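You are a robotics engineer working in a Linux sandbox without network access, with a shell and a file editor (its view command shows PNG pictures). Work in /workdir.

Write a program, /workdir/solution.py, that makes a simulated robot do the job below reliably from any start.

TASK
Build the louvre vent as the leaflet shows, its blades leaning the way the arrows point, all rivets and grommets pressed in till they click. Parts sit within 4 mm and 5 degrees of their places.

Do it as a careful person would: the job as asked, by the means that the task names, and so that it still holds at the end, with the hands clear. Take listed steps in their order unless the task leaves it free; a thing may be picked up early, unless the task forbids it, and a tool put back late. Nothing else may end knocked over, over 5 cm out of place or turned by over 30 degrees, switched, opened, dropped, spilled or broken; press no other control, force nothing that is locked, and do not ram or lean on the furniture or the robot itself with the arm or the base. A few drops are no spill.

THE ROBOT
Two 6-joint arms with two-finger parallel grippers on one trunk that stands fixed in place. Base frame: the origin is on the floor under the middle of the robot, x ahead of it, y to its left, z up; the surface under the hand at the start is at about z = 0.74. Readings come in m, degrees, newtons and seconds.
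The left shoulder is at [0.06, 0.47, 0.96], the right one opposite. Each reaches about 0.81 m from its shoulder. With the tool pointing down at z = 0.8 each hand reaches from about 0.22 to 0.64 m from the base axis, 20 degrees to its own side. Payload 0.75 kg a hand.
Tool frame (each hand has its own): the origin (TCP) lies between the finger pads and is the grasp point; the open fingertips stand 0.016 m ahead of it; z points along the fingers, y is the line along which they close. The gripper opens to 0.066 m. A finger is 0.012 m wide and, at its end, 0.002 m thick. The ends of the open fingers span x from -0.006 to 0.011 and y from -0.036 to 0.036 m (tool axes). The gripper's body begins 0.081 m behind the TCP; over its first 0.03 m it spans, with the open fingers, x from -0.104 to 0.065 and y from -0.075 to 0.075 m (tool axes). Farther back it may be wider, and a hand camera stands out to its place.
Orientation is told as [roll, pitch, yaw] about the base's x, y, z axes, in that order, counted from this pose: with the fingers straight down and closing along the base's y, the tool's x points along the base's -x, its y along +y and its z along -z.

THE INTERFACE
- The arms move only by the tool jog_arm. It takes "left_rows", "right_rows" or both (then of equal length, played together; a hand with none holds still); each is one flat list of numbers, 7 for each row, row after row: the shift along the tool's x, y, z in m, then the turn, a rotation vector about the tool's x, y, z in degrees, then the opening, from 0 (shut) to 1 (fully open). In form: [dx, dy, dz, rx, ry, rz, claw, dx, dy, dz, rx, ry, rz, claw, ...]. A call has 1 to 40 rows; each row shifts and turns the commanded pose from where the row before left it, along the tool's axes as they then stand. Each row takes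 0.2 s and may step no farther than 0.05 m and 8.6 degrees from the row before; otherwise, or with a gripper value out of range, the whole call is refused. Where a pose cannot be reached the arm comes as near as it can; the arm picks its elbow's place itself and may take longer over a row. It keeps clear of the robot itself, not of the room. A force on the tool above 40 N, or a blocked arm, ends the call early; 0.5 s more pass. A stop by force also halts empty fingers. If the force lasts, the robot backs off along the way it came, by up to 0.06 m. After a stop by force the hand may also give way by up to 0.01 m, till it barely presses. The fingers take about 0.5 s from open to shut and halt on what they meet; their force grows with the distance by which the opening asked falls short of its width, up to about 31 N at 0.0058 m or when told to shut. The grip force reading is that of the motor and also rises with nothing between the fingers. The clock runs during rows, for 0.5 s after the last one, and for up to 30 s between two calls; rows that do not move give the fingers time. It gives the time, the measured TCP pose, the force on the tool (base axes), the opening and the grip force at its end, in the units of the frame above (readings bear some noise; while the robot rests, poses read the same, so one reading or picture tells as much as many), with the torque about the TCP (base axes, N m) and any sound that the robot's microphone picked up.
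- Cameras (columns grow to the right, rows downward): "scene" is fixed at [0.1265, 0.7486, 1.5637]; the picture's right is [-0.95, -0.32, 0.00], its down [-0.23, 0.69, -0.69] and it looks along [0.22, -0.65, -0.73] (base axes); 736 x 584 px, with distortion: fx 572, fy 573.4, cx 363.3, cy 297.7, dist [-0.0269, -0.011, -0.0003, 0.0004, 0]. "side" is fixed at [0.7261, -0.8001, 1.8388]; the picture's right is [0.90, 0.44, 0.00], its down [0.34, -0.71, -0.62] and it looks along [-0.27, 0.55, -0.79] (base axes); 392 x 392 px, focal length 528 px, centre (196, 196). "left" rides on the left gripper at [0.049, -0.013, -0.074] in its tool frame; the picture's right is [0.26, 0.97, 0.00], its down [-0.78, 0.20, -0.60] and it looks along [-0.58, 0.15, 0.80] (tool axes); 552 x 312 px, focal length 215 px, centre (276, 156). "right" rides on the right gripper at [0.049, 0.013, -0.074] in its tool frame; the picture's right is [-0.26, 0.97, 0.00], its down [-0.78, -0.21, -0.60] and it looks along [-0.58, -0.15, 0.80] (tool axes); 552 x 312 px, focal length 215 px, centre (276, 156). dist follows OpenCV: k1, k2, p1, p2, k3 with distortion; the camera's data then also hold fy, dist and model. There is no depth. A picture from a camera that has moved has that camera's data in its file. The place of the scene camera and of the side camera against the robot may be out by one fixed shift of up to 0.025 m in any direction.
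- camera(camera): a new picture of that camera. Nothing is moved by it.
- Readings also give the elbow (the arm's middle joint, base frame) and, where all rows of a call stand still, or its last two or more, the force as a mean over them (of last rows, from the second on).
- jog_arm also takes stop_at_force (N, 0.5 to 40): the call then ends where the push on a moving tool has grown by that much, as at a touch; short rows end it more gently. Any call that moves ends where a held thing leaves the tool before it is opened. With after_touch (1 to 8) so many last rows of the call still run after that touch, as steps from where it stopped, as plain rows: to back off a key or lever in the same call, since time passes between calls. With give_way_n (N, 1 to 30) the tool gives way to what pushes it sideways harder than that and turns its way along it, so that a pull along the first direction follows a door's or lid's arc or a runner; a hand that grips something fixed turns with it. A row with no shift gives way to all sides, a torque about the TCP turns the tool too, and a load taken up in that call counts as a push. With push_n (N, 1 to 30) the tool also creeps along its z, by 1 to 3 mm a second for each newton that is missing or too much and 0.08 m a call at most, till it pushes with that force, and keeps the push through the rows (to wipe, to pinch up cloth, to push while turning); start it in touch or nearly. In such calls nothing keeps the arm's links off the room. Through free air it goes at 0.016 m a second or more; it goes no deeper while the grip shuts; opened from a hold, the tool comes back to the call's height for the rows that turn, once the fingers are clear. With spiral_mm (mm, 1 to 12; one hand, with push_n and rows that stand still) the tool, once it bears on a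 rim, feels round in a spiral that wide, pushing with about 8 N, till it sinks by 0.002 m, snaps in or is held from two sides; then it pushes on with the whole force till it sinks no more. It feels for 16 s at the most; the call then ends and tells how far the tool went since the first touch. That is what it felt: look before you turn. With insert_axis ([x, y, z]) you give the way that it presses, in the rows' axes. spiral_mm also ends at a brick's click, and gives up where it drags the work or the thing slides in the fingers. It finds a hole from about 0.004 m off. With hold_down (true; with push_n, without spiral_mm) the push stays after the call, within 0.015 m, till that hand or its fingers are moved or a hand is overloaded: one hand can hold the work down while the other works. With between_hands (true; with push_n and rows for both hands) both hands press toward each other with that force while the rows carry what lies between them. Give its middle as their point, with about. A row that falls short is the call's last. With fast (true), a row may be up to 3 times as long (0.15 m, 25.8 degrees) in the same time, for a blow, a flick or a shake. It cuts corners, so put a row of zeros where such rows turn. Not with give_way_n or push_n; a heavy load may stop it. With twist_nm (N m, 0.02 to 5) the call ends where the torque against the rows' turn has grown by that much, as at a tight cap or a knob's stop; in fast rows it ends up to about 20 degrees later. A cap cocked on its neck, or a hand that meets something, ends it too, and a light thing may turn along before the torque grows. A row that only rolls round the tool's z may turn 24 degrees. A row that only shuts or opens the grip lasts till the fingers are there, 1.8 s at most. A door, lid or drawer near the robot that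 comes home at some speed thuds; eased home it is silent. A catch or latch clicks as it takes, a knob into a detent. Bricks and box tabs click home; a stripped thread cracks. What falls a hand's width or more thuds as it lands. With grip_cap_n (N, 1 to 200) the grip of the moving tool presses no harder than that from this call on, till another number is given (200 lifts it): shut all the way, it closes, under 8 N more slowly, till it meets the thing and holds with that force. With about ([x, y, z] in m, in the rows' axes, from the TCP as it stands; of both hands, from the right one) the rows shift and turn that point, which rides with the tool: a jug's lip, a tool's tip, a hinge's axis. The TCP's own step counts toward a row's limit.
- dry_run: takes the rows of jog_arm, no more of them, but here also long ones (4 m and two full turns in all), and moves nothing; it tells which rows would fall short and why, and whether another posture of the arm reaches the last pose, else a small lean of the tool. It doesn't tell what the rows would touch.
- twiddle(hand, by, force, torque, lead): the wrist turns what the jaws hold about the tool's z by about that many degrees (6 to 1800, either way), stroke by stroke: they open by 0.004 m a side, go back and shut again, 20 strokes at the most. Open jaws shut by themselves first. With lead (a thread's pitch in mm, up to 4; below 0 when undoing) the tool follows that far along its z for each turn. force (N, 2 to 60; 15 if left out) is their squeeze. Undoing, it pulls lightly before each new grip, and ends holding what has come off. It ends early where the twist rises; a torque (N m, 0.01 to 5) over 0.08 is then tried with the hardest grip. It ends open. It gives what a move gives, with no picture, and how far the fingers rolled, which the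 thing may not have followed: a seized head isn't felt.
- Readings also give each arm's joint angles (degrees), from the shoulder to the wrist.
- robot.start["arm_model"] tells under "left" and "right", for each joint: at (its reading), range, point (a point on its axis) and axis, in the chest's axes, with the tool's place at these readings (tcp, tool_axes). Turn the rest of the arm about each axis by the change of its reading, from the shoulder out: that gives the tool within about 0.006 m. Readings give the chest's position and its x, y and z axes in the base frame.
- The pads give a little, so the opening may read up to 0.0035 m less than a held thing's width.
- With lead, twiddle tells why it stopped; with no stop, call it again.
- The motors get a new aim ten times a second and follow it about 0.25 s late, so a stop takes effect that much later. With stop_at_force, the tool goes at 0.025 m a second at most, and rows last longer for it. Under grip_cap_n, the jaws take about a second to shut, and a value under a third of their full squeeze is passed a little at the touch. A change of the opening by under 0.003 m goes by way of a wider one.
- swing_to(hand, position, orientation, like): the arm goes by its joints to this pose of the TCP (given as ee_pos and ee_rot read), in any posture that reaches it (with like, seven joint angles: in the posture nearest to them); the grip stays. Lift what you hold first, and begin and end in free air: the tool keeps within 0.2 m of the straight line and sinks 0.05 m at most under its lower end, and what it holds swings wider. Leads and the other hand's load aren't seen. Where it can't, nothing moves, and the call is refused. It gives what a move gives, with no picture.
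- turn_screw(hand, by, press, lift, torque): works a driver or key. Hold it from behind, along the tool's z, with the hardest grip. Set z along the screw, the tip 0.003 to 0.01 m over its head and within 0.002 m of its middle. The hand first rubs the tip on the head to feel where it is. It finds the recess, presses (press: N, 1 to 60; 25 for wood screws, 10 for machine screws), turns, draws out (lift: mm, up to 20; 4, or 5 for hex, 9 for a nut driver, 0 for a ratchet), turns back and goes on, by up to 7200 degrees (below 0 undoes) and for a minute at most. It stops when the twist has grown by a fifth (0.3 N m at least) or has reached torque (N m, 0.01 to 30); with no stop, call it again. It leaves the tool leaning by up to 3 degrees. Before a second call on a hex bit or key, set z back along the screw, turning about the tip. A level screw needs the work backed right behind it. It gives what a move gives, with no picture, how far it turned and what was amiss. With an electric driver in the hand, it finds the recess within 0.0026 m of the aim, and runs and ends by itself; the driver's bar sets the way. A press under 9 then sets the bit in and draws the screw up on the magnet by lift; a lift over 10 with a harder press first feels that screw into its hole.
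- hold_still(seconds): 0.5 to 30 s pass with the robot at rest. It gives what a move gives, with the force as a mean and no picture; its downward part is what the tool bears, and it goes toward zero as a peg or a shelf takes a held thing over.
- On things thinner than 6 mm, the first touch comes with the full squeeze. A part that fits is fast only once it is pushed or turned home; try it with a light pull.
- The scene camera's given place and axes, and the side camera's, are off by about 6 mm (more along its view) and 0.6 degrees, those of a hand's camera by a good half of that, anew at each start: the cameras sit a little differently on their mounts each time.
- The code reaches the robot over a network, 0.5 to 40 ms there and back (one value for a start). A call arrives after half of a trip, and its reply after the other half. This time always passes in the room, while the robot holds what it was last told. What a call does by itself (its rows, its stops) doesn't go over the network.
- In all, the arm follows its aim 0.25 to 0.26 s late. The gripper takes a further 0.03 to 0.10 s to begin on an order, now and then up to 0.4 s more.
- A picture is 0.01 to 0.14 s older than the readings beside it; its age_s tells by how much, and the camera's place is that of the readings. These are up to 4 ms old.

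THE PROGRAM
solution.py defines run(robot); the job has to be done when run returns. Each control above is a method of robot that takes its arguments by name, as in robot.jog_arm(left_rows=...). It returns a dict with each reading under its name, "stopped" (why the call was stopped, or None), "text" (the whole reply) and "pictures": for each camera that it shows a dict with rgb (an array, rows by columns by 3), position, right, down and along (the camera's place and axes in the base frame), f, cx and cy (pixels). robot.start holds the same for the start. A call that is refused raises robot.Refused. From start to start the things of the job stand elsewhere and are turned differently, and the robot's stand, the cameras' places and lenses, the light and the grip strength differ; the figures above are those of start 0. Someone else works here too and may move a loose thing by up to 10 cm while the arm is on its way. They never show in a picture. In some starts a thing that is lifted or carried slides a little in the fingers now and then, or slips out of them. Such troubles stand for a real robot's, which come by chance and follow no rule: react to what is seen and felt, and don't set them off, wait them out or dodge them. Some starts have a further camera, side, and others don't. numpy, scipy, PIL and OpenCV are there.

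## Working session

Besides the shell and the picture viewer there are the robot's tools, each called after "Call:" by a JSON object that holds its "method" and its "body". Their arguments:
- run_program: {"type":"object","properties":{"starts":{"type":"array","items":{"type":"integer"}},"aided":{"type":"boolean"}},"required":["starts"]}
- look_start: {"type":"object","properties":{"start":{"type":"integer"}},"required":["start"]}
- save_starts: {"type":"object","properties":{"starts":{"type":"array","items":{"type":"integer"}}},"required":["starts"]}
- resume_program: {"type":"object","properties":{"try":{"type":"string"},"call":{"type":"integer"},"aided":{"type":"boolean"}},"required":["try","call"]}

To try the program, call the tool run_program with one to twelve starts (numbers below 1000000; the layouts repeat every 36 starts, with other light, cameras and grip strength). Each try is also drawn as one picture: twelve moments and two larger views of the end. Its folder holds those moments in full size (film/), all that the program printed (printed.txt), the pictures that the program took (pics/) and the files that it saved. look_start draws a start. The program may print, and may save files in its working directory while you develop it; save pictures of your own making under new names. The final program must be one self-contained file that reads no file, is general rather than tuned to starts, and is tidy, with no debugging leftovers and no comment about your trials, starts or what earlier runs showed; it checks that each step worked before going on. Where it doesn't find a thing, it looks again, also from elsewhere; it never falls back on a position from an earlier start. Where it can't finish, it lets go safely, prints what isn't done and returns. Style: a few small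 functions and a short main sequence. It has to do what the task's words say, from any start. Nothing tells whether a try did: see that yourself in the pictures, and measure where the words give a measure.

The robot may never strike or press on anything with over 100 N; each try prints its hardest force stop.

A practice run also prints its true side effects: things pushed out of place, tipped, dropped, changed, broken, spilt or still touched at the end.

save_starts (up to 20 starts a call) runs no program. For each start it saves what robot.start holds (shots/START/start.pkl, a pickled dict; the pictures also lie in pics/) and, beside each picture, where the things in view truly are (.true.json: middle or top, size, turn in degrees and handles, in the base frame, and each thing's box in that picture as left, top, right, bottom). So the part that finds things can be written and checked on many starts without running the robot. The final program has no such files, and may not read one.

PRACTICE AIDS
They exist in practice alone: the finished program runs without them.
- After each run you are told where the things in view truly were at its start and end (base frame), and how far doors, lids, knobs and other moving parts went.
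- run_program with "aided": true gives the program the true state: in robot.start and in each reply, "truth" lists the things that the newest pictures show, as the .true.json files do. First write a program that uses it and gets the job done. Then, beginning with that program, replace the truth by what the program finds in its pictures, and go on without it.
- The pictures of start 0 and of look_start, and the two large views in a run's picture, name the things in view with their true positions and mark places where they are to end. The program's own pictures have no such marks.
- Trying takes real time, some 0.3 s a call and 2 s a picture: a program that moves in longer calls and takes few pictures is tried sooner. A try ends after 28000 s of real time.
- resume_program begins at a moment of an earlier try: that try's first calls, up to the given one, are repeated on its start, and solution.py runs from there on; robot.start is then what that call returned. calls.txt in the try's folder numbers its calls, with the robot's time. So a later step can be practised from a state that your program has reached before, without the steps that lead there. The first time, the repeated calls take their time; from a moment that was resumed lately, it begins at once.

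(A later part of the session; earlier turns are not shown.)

```bash
cd /workdir; ls; wc -l src/*.py
```

```text
P.pkl
arm0.py
ba0.pkl
ba0.py
ba1.py
body.py
build.py
cams34.pkl
crop.py
debug.py
dev.py
dv.py
fing.py
geo.py
kin.py
lg.sh
loc6.pkl
model0.py
mont.py
offl.py
pics
runs
sh.py
shots
show.py
solution.py
src
start0
t1.py
t10.py
t11.py
t12.py
t13.py
t14.py
t2.py
t3.py
t4.py
t5.py
t6.py
t7.py
t8.py
t9.py
tmp
truth.py
v34
   77 src/a_geom.py
  165 src/c_match.py
   84 src/d_kin.py
  124 src/e_shapes.py
  142 src/f_belief.py
  155 src/g_arm.py
   91 src/h_cell.py
  105 src/i_find.py
  237 src/j_hold.py
   62 src/k_main.py
 1242 total
```

```bash
cd /workdir; cat src/a_geom.py src/c_match.py src/d_kin.py
```

```text
import itertools
from collections import namedtuple

import cv2
import numpy as np
from scipy.spatial.transform import Rotation

MM = 1e-3
DEG = np.pi / 180
X, Y, Z = np.eye(3)
SIGNS = list(itertools.product((-1, 1), repeat=2))


# ---------------------------------------------------------------- poses

def unit(v):
    return np.asarray(v, float) / np.linalg.norm(v)


def turn(vector):
    return Rotation.from_rotvec(vector).as_matrix()


def pose(place=(0, 0, 0), axes=np.eye(3)):
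    T = np.eye(4)
    T[:3, :3], T[:3, 3] = axes, place
    return T


def shift(x=0.0, y=0.0, z=0.0):
    return pose((x, y, z))


def spin(axis, degrees):
    return pose(axes=turn(np.asarray(axis) * degrees * DEG))


def inv(T):
    return pose(-T[:3, :3].T @ T[:3, 3], T[:3, :3].T)


def carry(T, points):
    return np.asarray(points) @ T[:3, :3].T + T[:3, 3]


def nudge(twist):
    """The pose made of a shift and a rotation vector."""
    return pose(twist[:3], turn(twist[3:]))


def gap(A, B):
    """The shift and rotation vector that lead from pose A to pose B, in A's axes."""
    D = inv(A) @ B
    return np.r_[D[:3, 3], Rotation.from_matrix(D[:3, :3]).as_rotvec()]


def adjoint(T):
    """Takes a small twist from the frame T into the frame that T is given in."""
    R = T[:3, :3]
    return np.block([[R, np.cross(T[:3, 3], R.T).T], [np.zeros((3, 3)), R]])


def moved_doubt(T, doubt):
    return adjoint(T) @ doubt @ adjoint(T).T


def doubt_of(mm, degrees):
    """A pose's covariance from its spreads along and about the axes."""
    return np.diag(np.r_[np.ones(3) * mm * MM, np.ones(3) * degrees * DEG] ** 2)


def heading(v):
    return np.arctan2(v[1], v[0]) / DEG


def wrap(degrees, period=360):
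    return (degrees + period / 2) % period - period / 2


# ---------------------------------------------------------------- matching outlines to pictures

FOCAL, CENTRE, SIZE = 215.3, np.array([275.5, 155.5]), (552, 312)


def project(points):
    return FOCAL * points[..., :2] / np.maximum(points[..., 2:], 1e-3) + CENTRE


class Shape:
    """A rigid thing: the short straight pieces of its edges, and boxes that hide what is behind them."""

    def __init__(self):
        self.edges, self.boxes = np.zeros((0, 2, 3)), np.zeros((0, 2, 3))

    def path(self, points, closed=False, piece=8):
        points = np.array(points, float)
        for a, b in zip(points, np.roll(points, -1, 0) if closed else points[1:]):
            cuts = np.linspace(a, b, int(np.linalg.norm(b - a) / piece) + 2) * MM
            self.edges = np.r_[self.edges, np.stack([cuts[:-1], cuts[1:]], 1)]
        return self

    def rect(self, xs, ys, z):
        return self.path([(xs[i], ys[j], z) for i, j in ((0, 0), (0, 1), (1, 1), (1, 0))], closed=True)

    def ring(self, x, y, z, radius):
        angles = np.arange(10) * np.pi / 5
        return self.path([(x + 1.04 * radius * np.cos(a), y + 1.04 * radius * np.sin(a), z) for a in angles], closed=True)

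    def solid(self, xs, ys, zs):
        self.boxes = np.r_[self.boxes, [np.sort([xs, ys, zs]).T * MM]]
        return self

    def block(self, xs, ys, zs):
        for x, y in itertools.product(xs, ys):
            self.path([(x, y, zs[0]), (x, y, zs[1])])
        return self.rect(xs, ys, zs[0]).rect(xs, ys, zs[1]).solid(xs, ys, zs)

    def seen_from(self, eye):
        return self

    def surface(self):
        """Points along the edges of the shape's boxes."""
        shares = [share for share in itertools.product(np.linspace(0, 1, 5), repeat=3) if np.isin(share, (0, 1)).sum() > 1]
        return np.concatenate([low + np.array(shares) * (high - low) for low, high in self.boxes])

    def distance(self, points):
        """How far the nearest of these points lies from the shape's boxes."""
        outside = np.maximum(self.boxes[:, 0] - points[:, None], points[:, None] - self.boxes[:, 1])
        return (np.linalg.norm(np.maximum(outside, 0), axis=2) + np.minimum(outside.max(2), 0)).min()

    def hides(self, T, points):
        """Which camera-frame points lie behind this shape at the camera-frame pose T."""
        if not len(self.boxes) or not len(points):
            return np.zeros(len(points), bool)
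        eye = inv(T)[:3, 3]
        rays = (carry(inv(T), points) - eye + 1e-12)[:, None]
        a, b = (self.boxes[:, 0] + 1e-4 - eye) / rays, (self.boxes[:, 1] - 1e-4 - eye) / rays
        enter, leave = np.minimum(a, b).max(2), np.maximum(a, b).min(2)
        return ((enter < leave) & (leave > 0) & (enter < 0.992)).any(1)


class Probes:
    """Edge evidence in a picture, sampled across each visible piece of a shape."""

    def __init__(self, image, blocked, shape, T, others, reach):
        ends = carry(T, shape.edges)
        middle = ends.mean(1)
        pixel, along = project(middle), np.diff(project(ends), axis=1)[:, 0]
        length = np.linalg.norm(along, axis=1)
        keep = np.flatnonzero((ends[..., 2].min(1) > 0.015) & (length > 1.5) & (pixel > 1).all(1) & (pixel < np.subtract(SIZE, 2)).all(1))
        keep = keep[~blocked[tuple(pixel[keep].round().astype(int).T[::-1])]]
        for other, place in [(shape, T), *others]:
            keep = keep[~other.hides(place, middle[keep])]
        self.index, self.reach, self.count = keep, reach, len(keep)
        if not self.count:
            return
        self.pixel, middle, along, length = pixel[keep], middle[keep], along[keep], length[keep]
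        self.normal = along[:, ::-1] * [1, -1] / length[:, None]
        self.weight = np.minimum(1, length / 10)
        slope = FOCAL / middle[:, 2:] * np.c_[self.normal, -(self.normal * middle[:, :2]).sum(1) / middle[:, 2]] @ T[:3, :3]
        self.jacobian = np.c_[slope, np.cross(shape.edges[keep].mean(1), slope)]
        self.evidence = self.sample(image, blocked, along)

    def sample(self, image, blocked, along):
        """Log odds of an edge at each half pixel across each piece."""
        across = np.arange(-2 * self.reach - 1, 2 * self.reach + 2) / 2
        grid = (self.pixel[:, None, None] + np.linspace(-0.4, 0.4, 5)[:, None, None] * along[:, None, None]
                + across[:, None] * self.normal[:, None, None]).astype(np.float32).reshape(-1, len(across), 2)
        strips = cv2.remap(image, grid, None, cv2.INTER_CUBIC, borderMode=cv2.BORDER_REPLICATE).reshape(self.count, 5, -1, 3).mean(1)
        unseen = cv2.remap(blocked.view(np.uint8), grid[2::5], None, cv2.INTER_NEAREST, borderValue=1)[:, 1:-1] > 0
        strength = np.linalg.norm(strips[:, 2:] - strips[:, :-2], axis=2)
        nearby = cv2.dilate(strength, np.ones((1, 5)))
        odds = np.minimum(strength / 0.03, 6) ** 1.5 * (strength / (nearby + 1e-6)) ** 4
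        return np.where(unseen, 0, np.log((0.3 + odds) / (0.6 + cv2.blur(odds, (41, 1), borderType=cv2.BORDER_REFLECT))))

    def score(self, twists, table):
        spot = np.clip(2 * (twists @ self.jacobian.T + self.reach) + 0.5, 0, 4 * self.reach).astype(int)
        return table[np.arange(self.count), spot] @ self.weight

    def search(self, start, doubt, random):
        """The twist, within its doubt, that lays most pieces on edges: a swarm that narrows step by step."""
        root, stiffness = np.linalg.cholesky(doubt), np.linalg.inv(doubt)
        sight = (self.jacobian.T * self.weight) @ self.jacobian / self.weight.sum()
        swarm, blur = start + random.standard_normal((2500, 6)) @ root.T, self.reach / 5
        while True:
            width = 2 * int(blur) + 1
            table = cv2.GaussianBlur(cv2.dilate(self.evidence, np.ones((1, width))), (0, 0), blur + 0.3, sigmaY=1e-3)
            merit = 0.3 * self.score(swarm, table) - 0.5 * ((swarm - start) @ stiffness * (swarm - start)).sum(1)
            best = swarm[np.argsort(-merit)[:50]]
            if blur < 0.5:
                return best[0]
            step = np.linalg.cholesky(np.linalg.inv(4 * stiffness + 3 * sight / blur ** 2))
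            swarm, blur = np.r_[best, np.repeat(best, 14, 0) + random.standard_normal((700, 6)) @ step.T], blur * 0.72

    def nearest_edges(self):
        """For each piece, the offset of the edge next to it and how far to trust it."""
        across = np.arange(-2 * self.reach, 2 * self.reach + 1) / 2
        belief = np.exp(self.evidence - 0.5 * (across / 1.0) ** 2) * (self.evidence > 0)
        peak = across[belief.argmax(1)]
        belief = belief * (np.abs(across - peak[:, None]) < 1.1)
        total = belief.sum(1)
        return belief @ across / (total + 1e-9), self.weight * total / (total + 2)


def match(image, blocked, shape, prior, doubt, others=()):
    """Fits a shape's camera-frame pose. Gives the pose, its doubt and the share of edges that were found."""
    T, left, random = prior, doubt + doubt_of(0.01, 0.01), np.random.default_rng(0)
    doubt = left
    for round_ in range(5):
        probes = Probes(image, blocked, shape, T, others, 4)
        if probes.count < 8:
            return prior, doubt, 0.0
        if round_ < 2:
            spread = np.sqrt(np.percentile((probes.jacobian @ left * probes.jacobian).sum(1), 70))
            probes = Probes(image, blocked, shape, T, others, int(np.clip(3 * spread + 2, 4, 45)))
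            T, left = T @ nudge(probes.search(np.zeros(6), left, random)), left / 9 + doubt_of(0.2, 0.05)
            continue
        offset, trust = probes.nearest_edges()
        weighted, stiffness = probes.jacobian.T * trust, np.linalg.inv(doubt)
        left = np.linalg.inv(stiffness + weighted @ probes.jacobian)
        T = T @ nudge(left @ (weighted @ offset + stiffness @ gap(T, prior)))
    return T, left, trust.sum() / (probes.weight.sum() + 3)


def edge_image(rgb):
    """Log brightness and two colour ratios, in which edges weigh alike under any light."""
    red, green, blue = np.log(cv2.GaussianBlur(rgb.astype(np.float32), (0, 0), 0.6) + 14).transpose(2, 0, 1)
    return np.dstack([(red + green + blue) / 3, 1.4 * (red - blue), 1.4 * (green - (red + blue) / 2)])


def sweep(image, blocked, shape, poses):
    """Scores many camera-frame poses by how well the shape's edges run along those of the picture."""
    slope = cv2.Sobel(image, -1, 1, 0) + 1j * cv2.Sobel(image, -1, 0, 1)
    field = np.where(blocked, 0, (slope ** 2).sum(2) / ((np.abs(slope) ** 2).sum(2) + 0.3 ** 2))
    field = np.pad(cv2.GaussianBlur(field.real, (0, 0), 2) + 1j * cv2.GaussianBlur(field.imag, (0, 0), 2), 1)
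    edges, scores = shape.edges[::len(shape.edges) // 150 + 1].astype(np.float32), []
    for batch in np.array_split(poses.astype(np.float32), len(poses) // 2000 + 1):
        ends = project((edges.reshape(-1, 3) @ batch[:, :3, :3].transpose(0, 2, 1) + batch[:, None, :3, 3]).reshape(len(batch), -1, 2, 3))
        column, row = np.clip(ends.mean(2) + 1.5, 0, np.add(SIZE, 1)).astype(int).transpose(2, 0, 1)
        along = (ends[:, :, 1] - ends[:, :, 0]) @ [1, -1j] + 1e-9
        scores.append(-(field[row, column] * (along / np.abs(along)) ** 2).real.mean(1))
    return np.concatenate(scores)


# ---------------------------------------------------------------- the arm's geometry

SHOULDERS = {"left": np.array([0.06, 0.47, 0.96]), "right": np.array([0.06, -0.47, 0.96])}
UPPER, FORE, HAND, BEND = 0.30585, 0.3, 0.2, 11.227 * DEG
DOWN = np.diag([-1.0, 1.0, -1.0])
LOWEST, HIGHEST = np.array([[-100, -70, 22, -110, 14, -170], [100, 66, 160, 110, 120, 170]]) * DEG
FRICTION = np.array([0.13, 1.0, 0.4, 0.12, 0.22, 0.25]) * DEG
STIFFNESS = np.array([145, 350, 330, 70, 300, 40])
SAG_PER_LEVER = np.array([0, 2.6, 1.4, 8, 2, 0]) * DEG
MOUNTS = {"left": nudge(np.r_[np.array([48.63, -12.87, -73.52]) * MM, np.array([-31.18, -23.98, 72.41]) * DEG]),
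          "right": nudge(np.r_[np.array([48.58, 12.83, -74.2]) * MM, np.array([-25.67, -33.38, 100.76]) * DEG])}
FULL_OPENING, FINGERTIP = 66.2 * MM, np.array([3.7, 0, 15]) * MM


def chain(hand, q):
    """The tool's pose at the joint angles q, and how it moves (in its own axes) with each joint."""
    side = 1 if hand == "right" else -1
    T, joints = pose(SHOULDERS[hand]), []
    for axis, angle, length in zip((side * Z, Y, Y, side * Z, Y, side * Z), q + [0, BEND, -BEND, 0, 0, 0], (0, UPPER, FORE, 0, HAND, 0)):
        joints.append((T[:3, 3], T[:3, :3] @ axis))
        T = T @ pose(axes=turn(axis * angle)) @ shift(z=length)
    places, axes = np.array(joints).transpose(1, 0, 2)
    return T, np.c_[np.cross(axes, T[:3, 3] - places) @ T[:3, :3], axes @ T[:3, :3]].T


def joints_for(hand, T):
    """The elbow-up joint angles for a tool pose; the arm is straight if the pose is too far."""
    side = 1 if hand == "right" else -1
    wrist = carry(T, -HAND * Z) - SHOULDERS[hand]
    elbow = np.arccos(np.clip((wrist @ wrist - UPPER ** 2 - FORE ** 2) / (2 * UPPER * FORE), -1, 1))
    waist = np.arctan2(wrist[1], wrist[0])
    shoulder = np.arctan2(np.hypot(*wrist[:2]), wrist[2]) - np.arctan2(FORE * np.sin(elbow), UPPER + FORE * np.cos(elbow))
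    W = (turn(waist * Z) @ turn((shoulder + elbow) * Y)).T @ T[:3, :3]
    roll, pitch, twist = np.arctan2(W[1, 2], W[0, 2]), np.arccos(np.clip(W[2, 2], -1, 1)), np.arctan2(W[2, 1], -W[2, 0])
    return np.array([side * waist, shoulder - BEND, elbow + BEND, side * roll, pitch, side * twist])


def hand_pose(place, yaw=0, lean=0, toward=0):
    """Fingers down and turned by yaw, then leaning by so many degrees so that they point to the heading toward."""
    across = np.array([np.sin(toward * DEG), -np.cos(toward * DEG), 0])
    return pose(place, turn(across * lean * DEG) @ turn(Z * yaw * DEG) @ DOWN)


def sag(hand, q):
    """How far the arm's weight draws each joint from its command."""
    T, jacobian = chain(hand, q)
    return -SAG_PER_LEVER * (jacobian.T @ np.r_[T[2, :3], np.cross([-0.01, 0, -0.11], T[2, :3])])


def finger_corners(opening, side):
    """One finger's cross sections, from the tip to its root."""
    sections = ((15, -1.2, 8.6, 0, 2), (0, -6.5, 11.5, 1.5, 10), (-20, -14, 16, 3.6, 20.5),
                (-42, -21.7, 20.5, 5.8, 32), (-52, -24, 30, 7, 38), (-62, -25, 30, 7, 38))
    return np.array([[(x * MM, side * (opening / 2 + y * MM), z * MM) for x in section[:2] for y in section[2:]] for z, *section in sections])


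def hand_points(opening):
    """Points on the fingers, the gripper's body and its cameras."""
    body = [(x, y, z) for xs, ys, zs in (((-20, 20), range(-75, 76, 25), (-65, -85)), ((45, 65), (-25, 0, 25), (-64, -85)),
                                         ((-104, -80, -55), (-25, 0, 25), (-85, -125))) for x in xs for y in ys for z in zs]
    fingers = np.array([finger_corners(opening, side) for side in (-1, 1)])
    between = [fingers[:, :-1] + np.diff(fingers, axis=1) * share for share in np.arange(4) / 4]
    return np.r_[np.reshape(between, (-1, 3)), np.array(body) * MM]


def finger_outline(opening):
    """The edges of both fingers, as the hand's camera sees them when they are open."""
    outline = Shape()
    for side in (-1, 1):
        for line in (((-17.4, 4.5, -30), (-1.2, 0, 15), (8.6, 0, 15)), ((8.6, 1.9, 15), (15.8, 16.9, -20)),
                     ((-7.7, 4.5, -30), (2, 2.1, -2.1), (8, 4.5, -30))):
            outline.path([(x, side * (opening / MM / 2 + y), z) for x, y, z in line], piece=4)
    return outline


def finger_mask(mount, opening):
    mask = np.zeros(SIZE[::-1], np.uint8)
    for side in (-1, 1):
        pixels = project(carry(inv(mount), finger_corners(opening, side)))
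        for pair in zip(pixels, pixels[1:]):
            cv2.fillConvexPoly(mask, cv2.convexHull(np.concatenate(pair).round().astype(np.int32)), 1)
    return cv2.dilate(mask, np.ones((5, 5), np.uint8)) > 0
```

```bash
cd /workdir; cat src/e_shapes.py src/f_belief.py
```

```text
# ---------------------------------------------------------------- the kit's shapes (mm; x away from the robot, z up from each foot)

TABLE, PLATE, SLOT_LEAN = -12, 13.3, 36


def at(x, y, z):
    return shift(x * MM, y * MM, z * MM)


def robot_shape():
    """The robot's platform with the arms' feet, in the base frame."""
    robot = Shape().solid((-200, 190), (-650, 650), (760, 835))
    for s in (-1, 1):
        robot.solid((-40, 150), (s * 380, s * 560), (835, 1000))
    return robot


def table_shape():
    """The table, the leaflet that leans on it and room for whatever else lies there, round the board's first place."""
    table = Shape().solid((-270, 500), (-900, 900), (-50, TABLE))
    for step in range(8):
        table.solid((168 + 23 * step, 450), (-310, 150), (TABLE, 30 + 40 * step))
    return table.solid((200, 450), (-900, 900), (TABLE, 50)).solid((-270, 500), (-900, -415), (TABLE, 40))


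def board_shape():
    board = Shape().block((-245.2, 123.3), (-399, 398), (TABLE, 0))
    board.block((-225.2, -130), (166.5, 381), (0, PLATE))
    for k in range(4):
        board.ring(-150, 189.5 + 55 * k, PLATE, 3.1)
    for s in (-1, 1):
        board.block((-230, -135), (s * 47.6, s * 61.8), (0, 14)).block((-235, -50), (-285 + s * 62.7, -285 + s * 76.9), (0, 14))
    for s, t in SIGNS:
        board.path([(s * x, t * y, 5.8) for x, y in ((64, 140.1), (64, 151.8), (98.1, 151.8), (98.1, 114.6), (86.5, 114.6))])
        board.solid((s * 64, s * 98.1), (t * 140.1, t * 151.8), (0, 5.8)).solid((s * 86.5, s * 98.1), (t * 114.6, t * 151.8), (0, 5.8))
    return board


def housing_shape(arrows=-1):
    housing = Shape().rect((-103.5, 103.5), (-95.5, 95.5), 60).rect((-82, 82), (-92.6, 92.6), 60).rect((-69, 69), (-78.5, 78.5), 4)
    for s in (-1, 1):
        housing.solid((s * 82, s * 85.3), (-95.5, 95.5), (0, 60)).solid((-85, 85), (s * 92.6, s * 95.5), (0, 60))
        housing.solid((s * 82, s * 103.5), (-95.5, 95.5), (57, 60)).solid((-85.5, 85.5), (s * 92.6, s * 139), (0, 8))
        housing.solid((s * 69, s * 82), (-92.6, 92.6), (0, 4)).solid((-82, 82), (s * 78.5, s * 92.6), (0, 4))
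        housing.rect((-85.5, 85.5), (s * 95.5, s * 139), 8).rect((-25.2, 25.2), (s * 106.2, s * 130.8), 8)
        arrow = ((21.5, 0), (2, 9.3), (2, 3.2), (-21.3, 3.2), (-21.3, -3.2), (2, -3.2), (2, -9.3))
        housing.path([(arrows * x, s * 118.5 + y, 8) for x, y in arrow], closed=True)
        housing.path([(s * 85.3, -95.5, 0), (s * 85.3, 95.5, 0)])
    for s, t in SIGNS:
        housing.ring(s * 55, t * 122.3, 8, 4.3).ring(s * 94, t * 62.2, 60, 3).path([(s * 85.3, t * 95.5, 8), (s * 85.3, t * 95.5, 57)])
    return housing


def comb_shape():
    """Lengthwise along y, with the tops of its slots leaning to -y."""
    outline, slope = [(-77.5, 0), (-80.5, 3), (-80.5, 46)], np.tan(SLOT_LEAN * DEG)
    for y in -71.8 + 24 * np.arange(6):
        outline += [(y, 46), (y + 28 * slope, 18), (y + 28 * slope + 4.1, 18), (y + 6, 43.4), (y + 6, 46)]
    outline += [(80.5, 46), (80.5, 3), (77.5, 0)]
    comb = Shape().solid((-5.3, 5.3), (-80.5, 80.5), (0, 46))
    for x in (-5.3, 5.3):
        comb.path([(x, y, z) for y, z in outline], closed=True)
    for y in [y for y, z in outline if z == 46]:
        comb.path([(-5.3, y, 46), (5.3, y, 46)])
    return comb


def blade_shape():
    """Lengthwise along y, standing on the edge that has the ears."""
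    blade = Shape().solid((-1.3, 1.3), (-90, 90), (0, 30)).solid((-1.3, 1.3), (-72, 72), (0, 46))
    for x in (-1.3, 1.3):
        blade.path([(x, y, z) for y, z in ((-90, 0), (-90, 30), (-72, 30), (-72, 46), (72, 46), (72, 30), (90, 30), (90, 0))], closed=True)
    return blade


def screen_shape():
    screen = Shape().rect((-76.5, 76.5), (-90.2, 90.2), 3).solid((-76.5, 76.5), (-90.2, 90.2), (0, 3))
    for s in (-1, 1):
        screen.rect((-66, 66), (s * 6.6, s * 79.5), 3)
    return screen.block((-19.5, 19.5), (-5, 5), (3, 17.5))


def frame_shape():
    frame = Shape().rect((-105.7, 105.7), (-98.2, 98.2), 12).rect((-78, 78), (-74, 74), 12).block((80, 84), (-40, 40), (12, 36))
    for s in (-1, 1):
        frame.solid((s * 78, s * 105.7), (-98.2, 98.2), (9, 12)).solid((-105.7, 105.7), (s * 74, s * 98.2), (9, 12))
        frame.solid((-105.7, 105.7), (s * 96, s * 98.2), (0, 12))
    for s, t in SIGNS:
        frame.ring(s * 94, t * 62.2, 12, 3.2)
    return frame


class Pin(Shape):
    """A round head with a bevelled top on a tapered stem; its origin lies under the head."""

    def __init__(self, radius, height, bevel, stem_radius, stem, bore=0):
        super().__init__()
        self.radius, self.height, self.stem, self.bore = radius, height, stem, bore
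        self.profiles = (((radius, 0), (radius, height - bevel[1]), (radius - bevel[0], height)),
                         ((stem_radius - 0.8, -stem), (stem_radius, 1.5 - stem), (stem_radius, 0)))
        for r, zs in ((radius, (0, height)), (stem_radius, (-stem, 0))):
            self.solid((-0.85 * r, 0.85 * r), (-0.85 * r, 0.85 * r), zs)

    def seen_from(self, eye):
        """The rims and flanks that show from this place."""
        outline, facing, away, up = Shape(), np.arctan2(eye[1], eye[0]), np.hypot(*eye[:2]) / MM, eye[2] / MM
        for profile in self.profiles:
            flanks = [np.arccos(np.clip((r + (R - r) / (H - h) * (up - h)) / away, -1, 1)) for (r, h), (R, H) in zip(profile, profile[1:])]
            halves = [np.pi * (up < profile[0][1]), *flanks, np.pi * (up > profile[-1][1])]
            for (r, z), half in zip(profile, np.maximum(halves[:-1], halves[1:])):
                angles = facing + np.linspace(-half, half, int(half * np.sqrt(r)) + 3)
                outline.path(np.c_[1.02 * r * np.cos(angles), 1.02 * r * np.sin(angles), z + 0 * angles])
            for ends, half, side in [(profile[k:k + 2], flanks[k], side) for k in (0, 1) for side in (-1, 1) if 0 < flanks[k] < np.pi]:
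                outline.path([(r * np.cos(facing + side * half), r * np.sin(facing + side * half), z) for r, z in ends], piece=4)
        if self.bore and up > self.height:
            outline.ring(0, 0, self.height, self.bore)
        middles = outline.edges.mean(1)
        rays = middles[:, None] + np.linspace(0.5, 25, 30)[:, None] * MM * unit(eye)
        inside = (np.hypot(rays[..., 0], rays[..., 1]) < self.radius * MM) & (np.abs(rays[..., 2] / MM - self.height / 2) < self.height / 2)
        on_stem = (middles[:, 2] < 1e-6) & (np.hypot(*middles.T[:2]) < 0.7 * self.radius * MM)
        outline.edges = outline.edges[~(inside.any(1) & on_stem)]
        return outline


# ---------------------------------------------------------------- what is known, and how surely

SEEN, FOUND = 0.47, 0.55


class Belief:
    """A Kalman filter over unknowns of six numbers each: poses, and the errors of joint readings."""

    def __init__(self):
        self.guesses, self.doubt = [], np.zeros((0, 0))

    def linearise(self, function):
        T, slopes = function(), np.zeros((6, len(self.doubt)))
        for guess in self.guesses:
            value = guess.value
            guess.bump(np.arange(1, 7) * 1e-4)
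            matters = np.abs(function() - T).max() > 1e-9
            for k in range(6 * matters):
                guess.value = value
                guess.bump(np.eye(6)[k] * 1e-5)
                slopes[:, guess.slot.start + k] = gap(T, function()) / 1e-5
            guess.value = value
        return T, slopes

    def update(self, slopes, before, change, after):
        """Takes in that a pose with these slopes moved by change, and its doubt from before to after."""
        gain = self.doubt @ slopes.T @ np.linalg.inv(before)
        self.doubt = self.doubt - gain @ (before - after) @ gain.T
        self.doubt = (self.doubt + self.doubt.T) / 2
        for guess in self.guesses:
            guess.bump(gain[guess.slot] @ change)


class Guess:
    def __init__(self, belief, value, doubt):
        self.belief, self.slot = belief, slice(len(belief.doubt), len(belief.doubt) + 6)
        belief.guesses.append(self)
        belief.doubt = np.pad(belief.doubt, (0, 6))
        self.reset(value, doubt)

    def reset(self, value, doubt):
        self.value = value
        self.fade(0, doubt)

    def fade(self, keep, doubt):
        self.belief.doubt[self.slot] *= keep
        self.belief.doubt[:, self.slot] *= keep
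        self.belief.doubt[self.slot, self.slot] += doubt

    def bump(self, change):
        self.value = self.value + change if self.value.ndim == 1 else self.value @ nudge(change)


class Thing:
    """Something with a shape. Its place is told in the frame of what carries it: another thing, a hand or the room."""

    def __init__(self, cell, name, shape, carrier, place, doubt):
        self.name, self.shape, self.carrier, self.place = name, shape, carrier, Guess(cell.belief, place, doubt)
        cell.things.append(self)

    def pose(self):
        return self.carrier.pose() @ self.place.value if self.carrier else self.place.value

    def hand_over(self, carrier, doubt, place=None):
        self.place.reset(inv(carrier.pose()) @ self.pose() if place is None else place, doubt)
        self.carrier = carrier

    def loosen(self, mm, degrees):
        self.place.fade(1, doubt_of(mm, degrees))


class View:
    """One picture from a hand's camera."""

    def __init__(self, arm):
        picture = arm.cell.robot.camera(camera=arm.hand)["pictures"][arm.hand]
        axes = Rotation.from_matrix(np.array([picture[key] for key in ("right", "down", "along")]).T).as_matrix()
        arm.note(pose(picture["position"], axes) @ inv(MOUNTS[arm.hand]))
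        self.arm, self.cell, self.image = arm, arm.cell, edge_image(picture["rgb"])
        self.blocked = finger_mask(arm.mount.value, arm.opening)

    def place_of(self, thing):
        return inv(self.arm.eye()) @ thing.pose()

    def others(self, thing):
        return [(other.shape, self.place_of(other)) for other in self.cell.things if other is not thing and len(other.shape.edges)]

    def match(self, shape, prior, doubt, others=()):
        return match(self.image, self.blocked, shape.seen_from(inv(prior)[:3, 3]), prior, doubt, others)

    def fit(self, shape, function, others=()):
        """Matches a shape that is expected at the camera-frame pose function(), and learns from it if it is there."""
        belief = self.cell.belief
        prior, slopes = belief.linearise(function)
        before = slopes @ belief.doubt @ slopes.T + doubt_of(0.2, 0.1)
        T, after, quality = self.match(shape, prior, before, others)
        if quality > SEEN:
            belief.update(slopes, before, gap(prior, T), after)
        return quality

    def sees(self, thing):
        return self.fit(thing.shape, lambda: self.place_of(thing), self.others(thing)) > SEEN

    def locate(self):
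        """Learns where the camera is from all the landmarks at once."""
        board, whole = self.cell.board, Shape()
        whole.edges = np.concatenate([carry(inv(board.pose()) @ thing.pose(), thing.shape.edges) for thing in self.cell.landmarks])
        return self.fit(whole, lambda: self.place_of(board), self.others(None)) > SEEN

    def best_of(self, shape, poses, doubt, others=()):
        """The quality and the fitted pose of the best of some poses in the room."""
        fits = [self.match(shape, inv(self.arm.eye()) @ T, doubt, others) for T in poses]
        return max(((quality, self.arm.eye() @ T) for T, _, quality in fits), key=lambda fit: fit[0], default=(0, None))

    def likeliest(self, shape, poses, count):
        """A few unlike ones out of very many poses in the room."""
        order, chosen = np.argsort(-sweep(self.image, self.blocked, shape, inv(self.arm.eye()) @ poses)), []
        while len(order) and len(chosen) < count:
            chosen.append(poses[order[0]])
            order = order[np.abs(poses[order] - chosen[-1])[:, :3].reshape(-1, 12) @ np.tile([0.05, 0.05, 0.05, 1], 3) > 0.02]
        return chosen

    def blobs(self, tint, least):
        """Points just over the board's plane where something small has more of this tint than what is round it, strongest first."""
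        xs, ys = np.meshgrid(np.arange(-0.3, 0.25, 0.002), np.arange(-0.44, 0.6, 0.002))
        points = carry(self.cell.board.pose(), np.dstack([xs, ys, np.full_like(xs, 0.008)]))
        pixels = project(carry(inv(self.arm.eye()), points)).astype(np.float32)
        tone = cv2.remap(self.image @ np.float32(tint), pixels, None, cv2.INTER_LINEAR, borderMode=cv2.BORDER_REPLICATE)
        tone, unseen = cv2.GaussianBlur(tone, (0, 0), 1.7), cv2.remap(self.blocked.view(np.uint8), pixels, None, cv2.INTER_NEAREST, borderValue=1)
        around = np.sort([np.roll(tone, (round(10 * np.sin(a)), round(10 * np.cos(a))), (0, 1)) for a in np.arange(10) * np.pi / 5], 0)
        score = np.where(unseen | (tone < least), 0, tone - around[-3])
        peaks = (score > 0.55) & (score == cv2.dilate(score, np.ones((13, 13))))
        return points[peaks][np.argsort(-(score + tone)[peaks])]


def flat_places(middle, reach, yaws, step=0.006):
    """A grid of poses round the pose middle, shifted and turned in the level plane."""
    shifts = [shift(x, y) for x in np.arange(-reach[0], reach[0] + 1e-6, step) for y in np.arange(-reach[1], reach[1] + 1e-6, step)]
    turned = [pose(middle[:3, 3], turn(Z * yaw * DEG) @ middle[:3, :3]) for yaw in yaws]
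    return (np.array(shifts)[:, None] @ np.array(turned)).reshape(-1, 4, 4)
```

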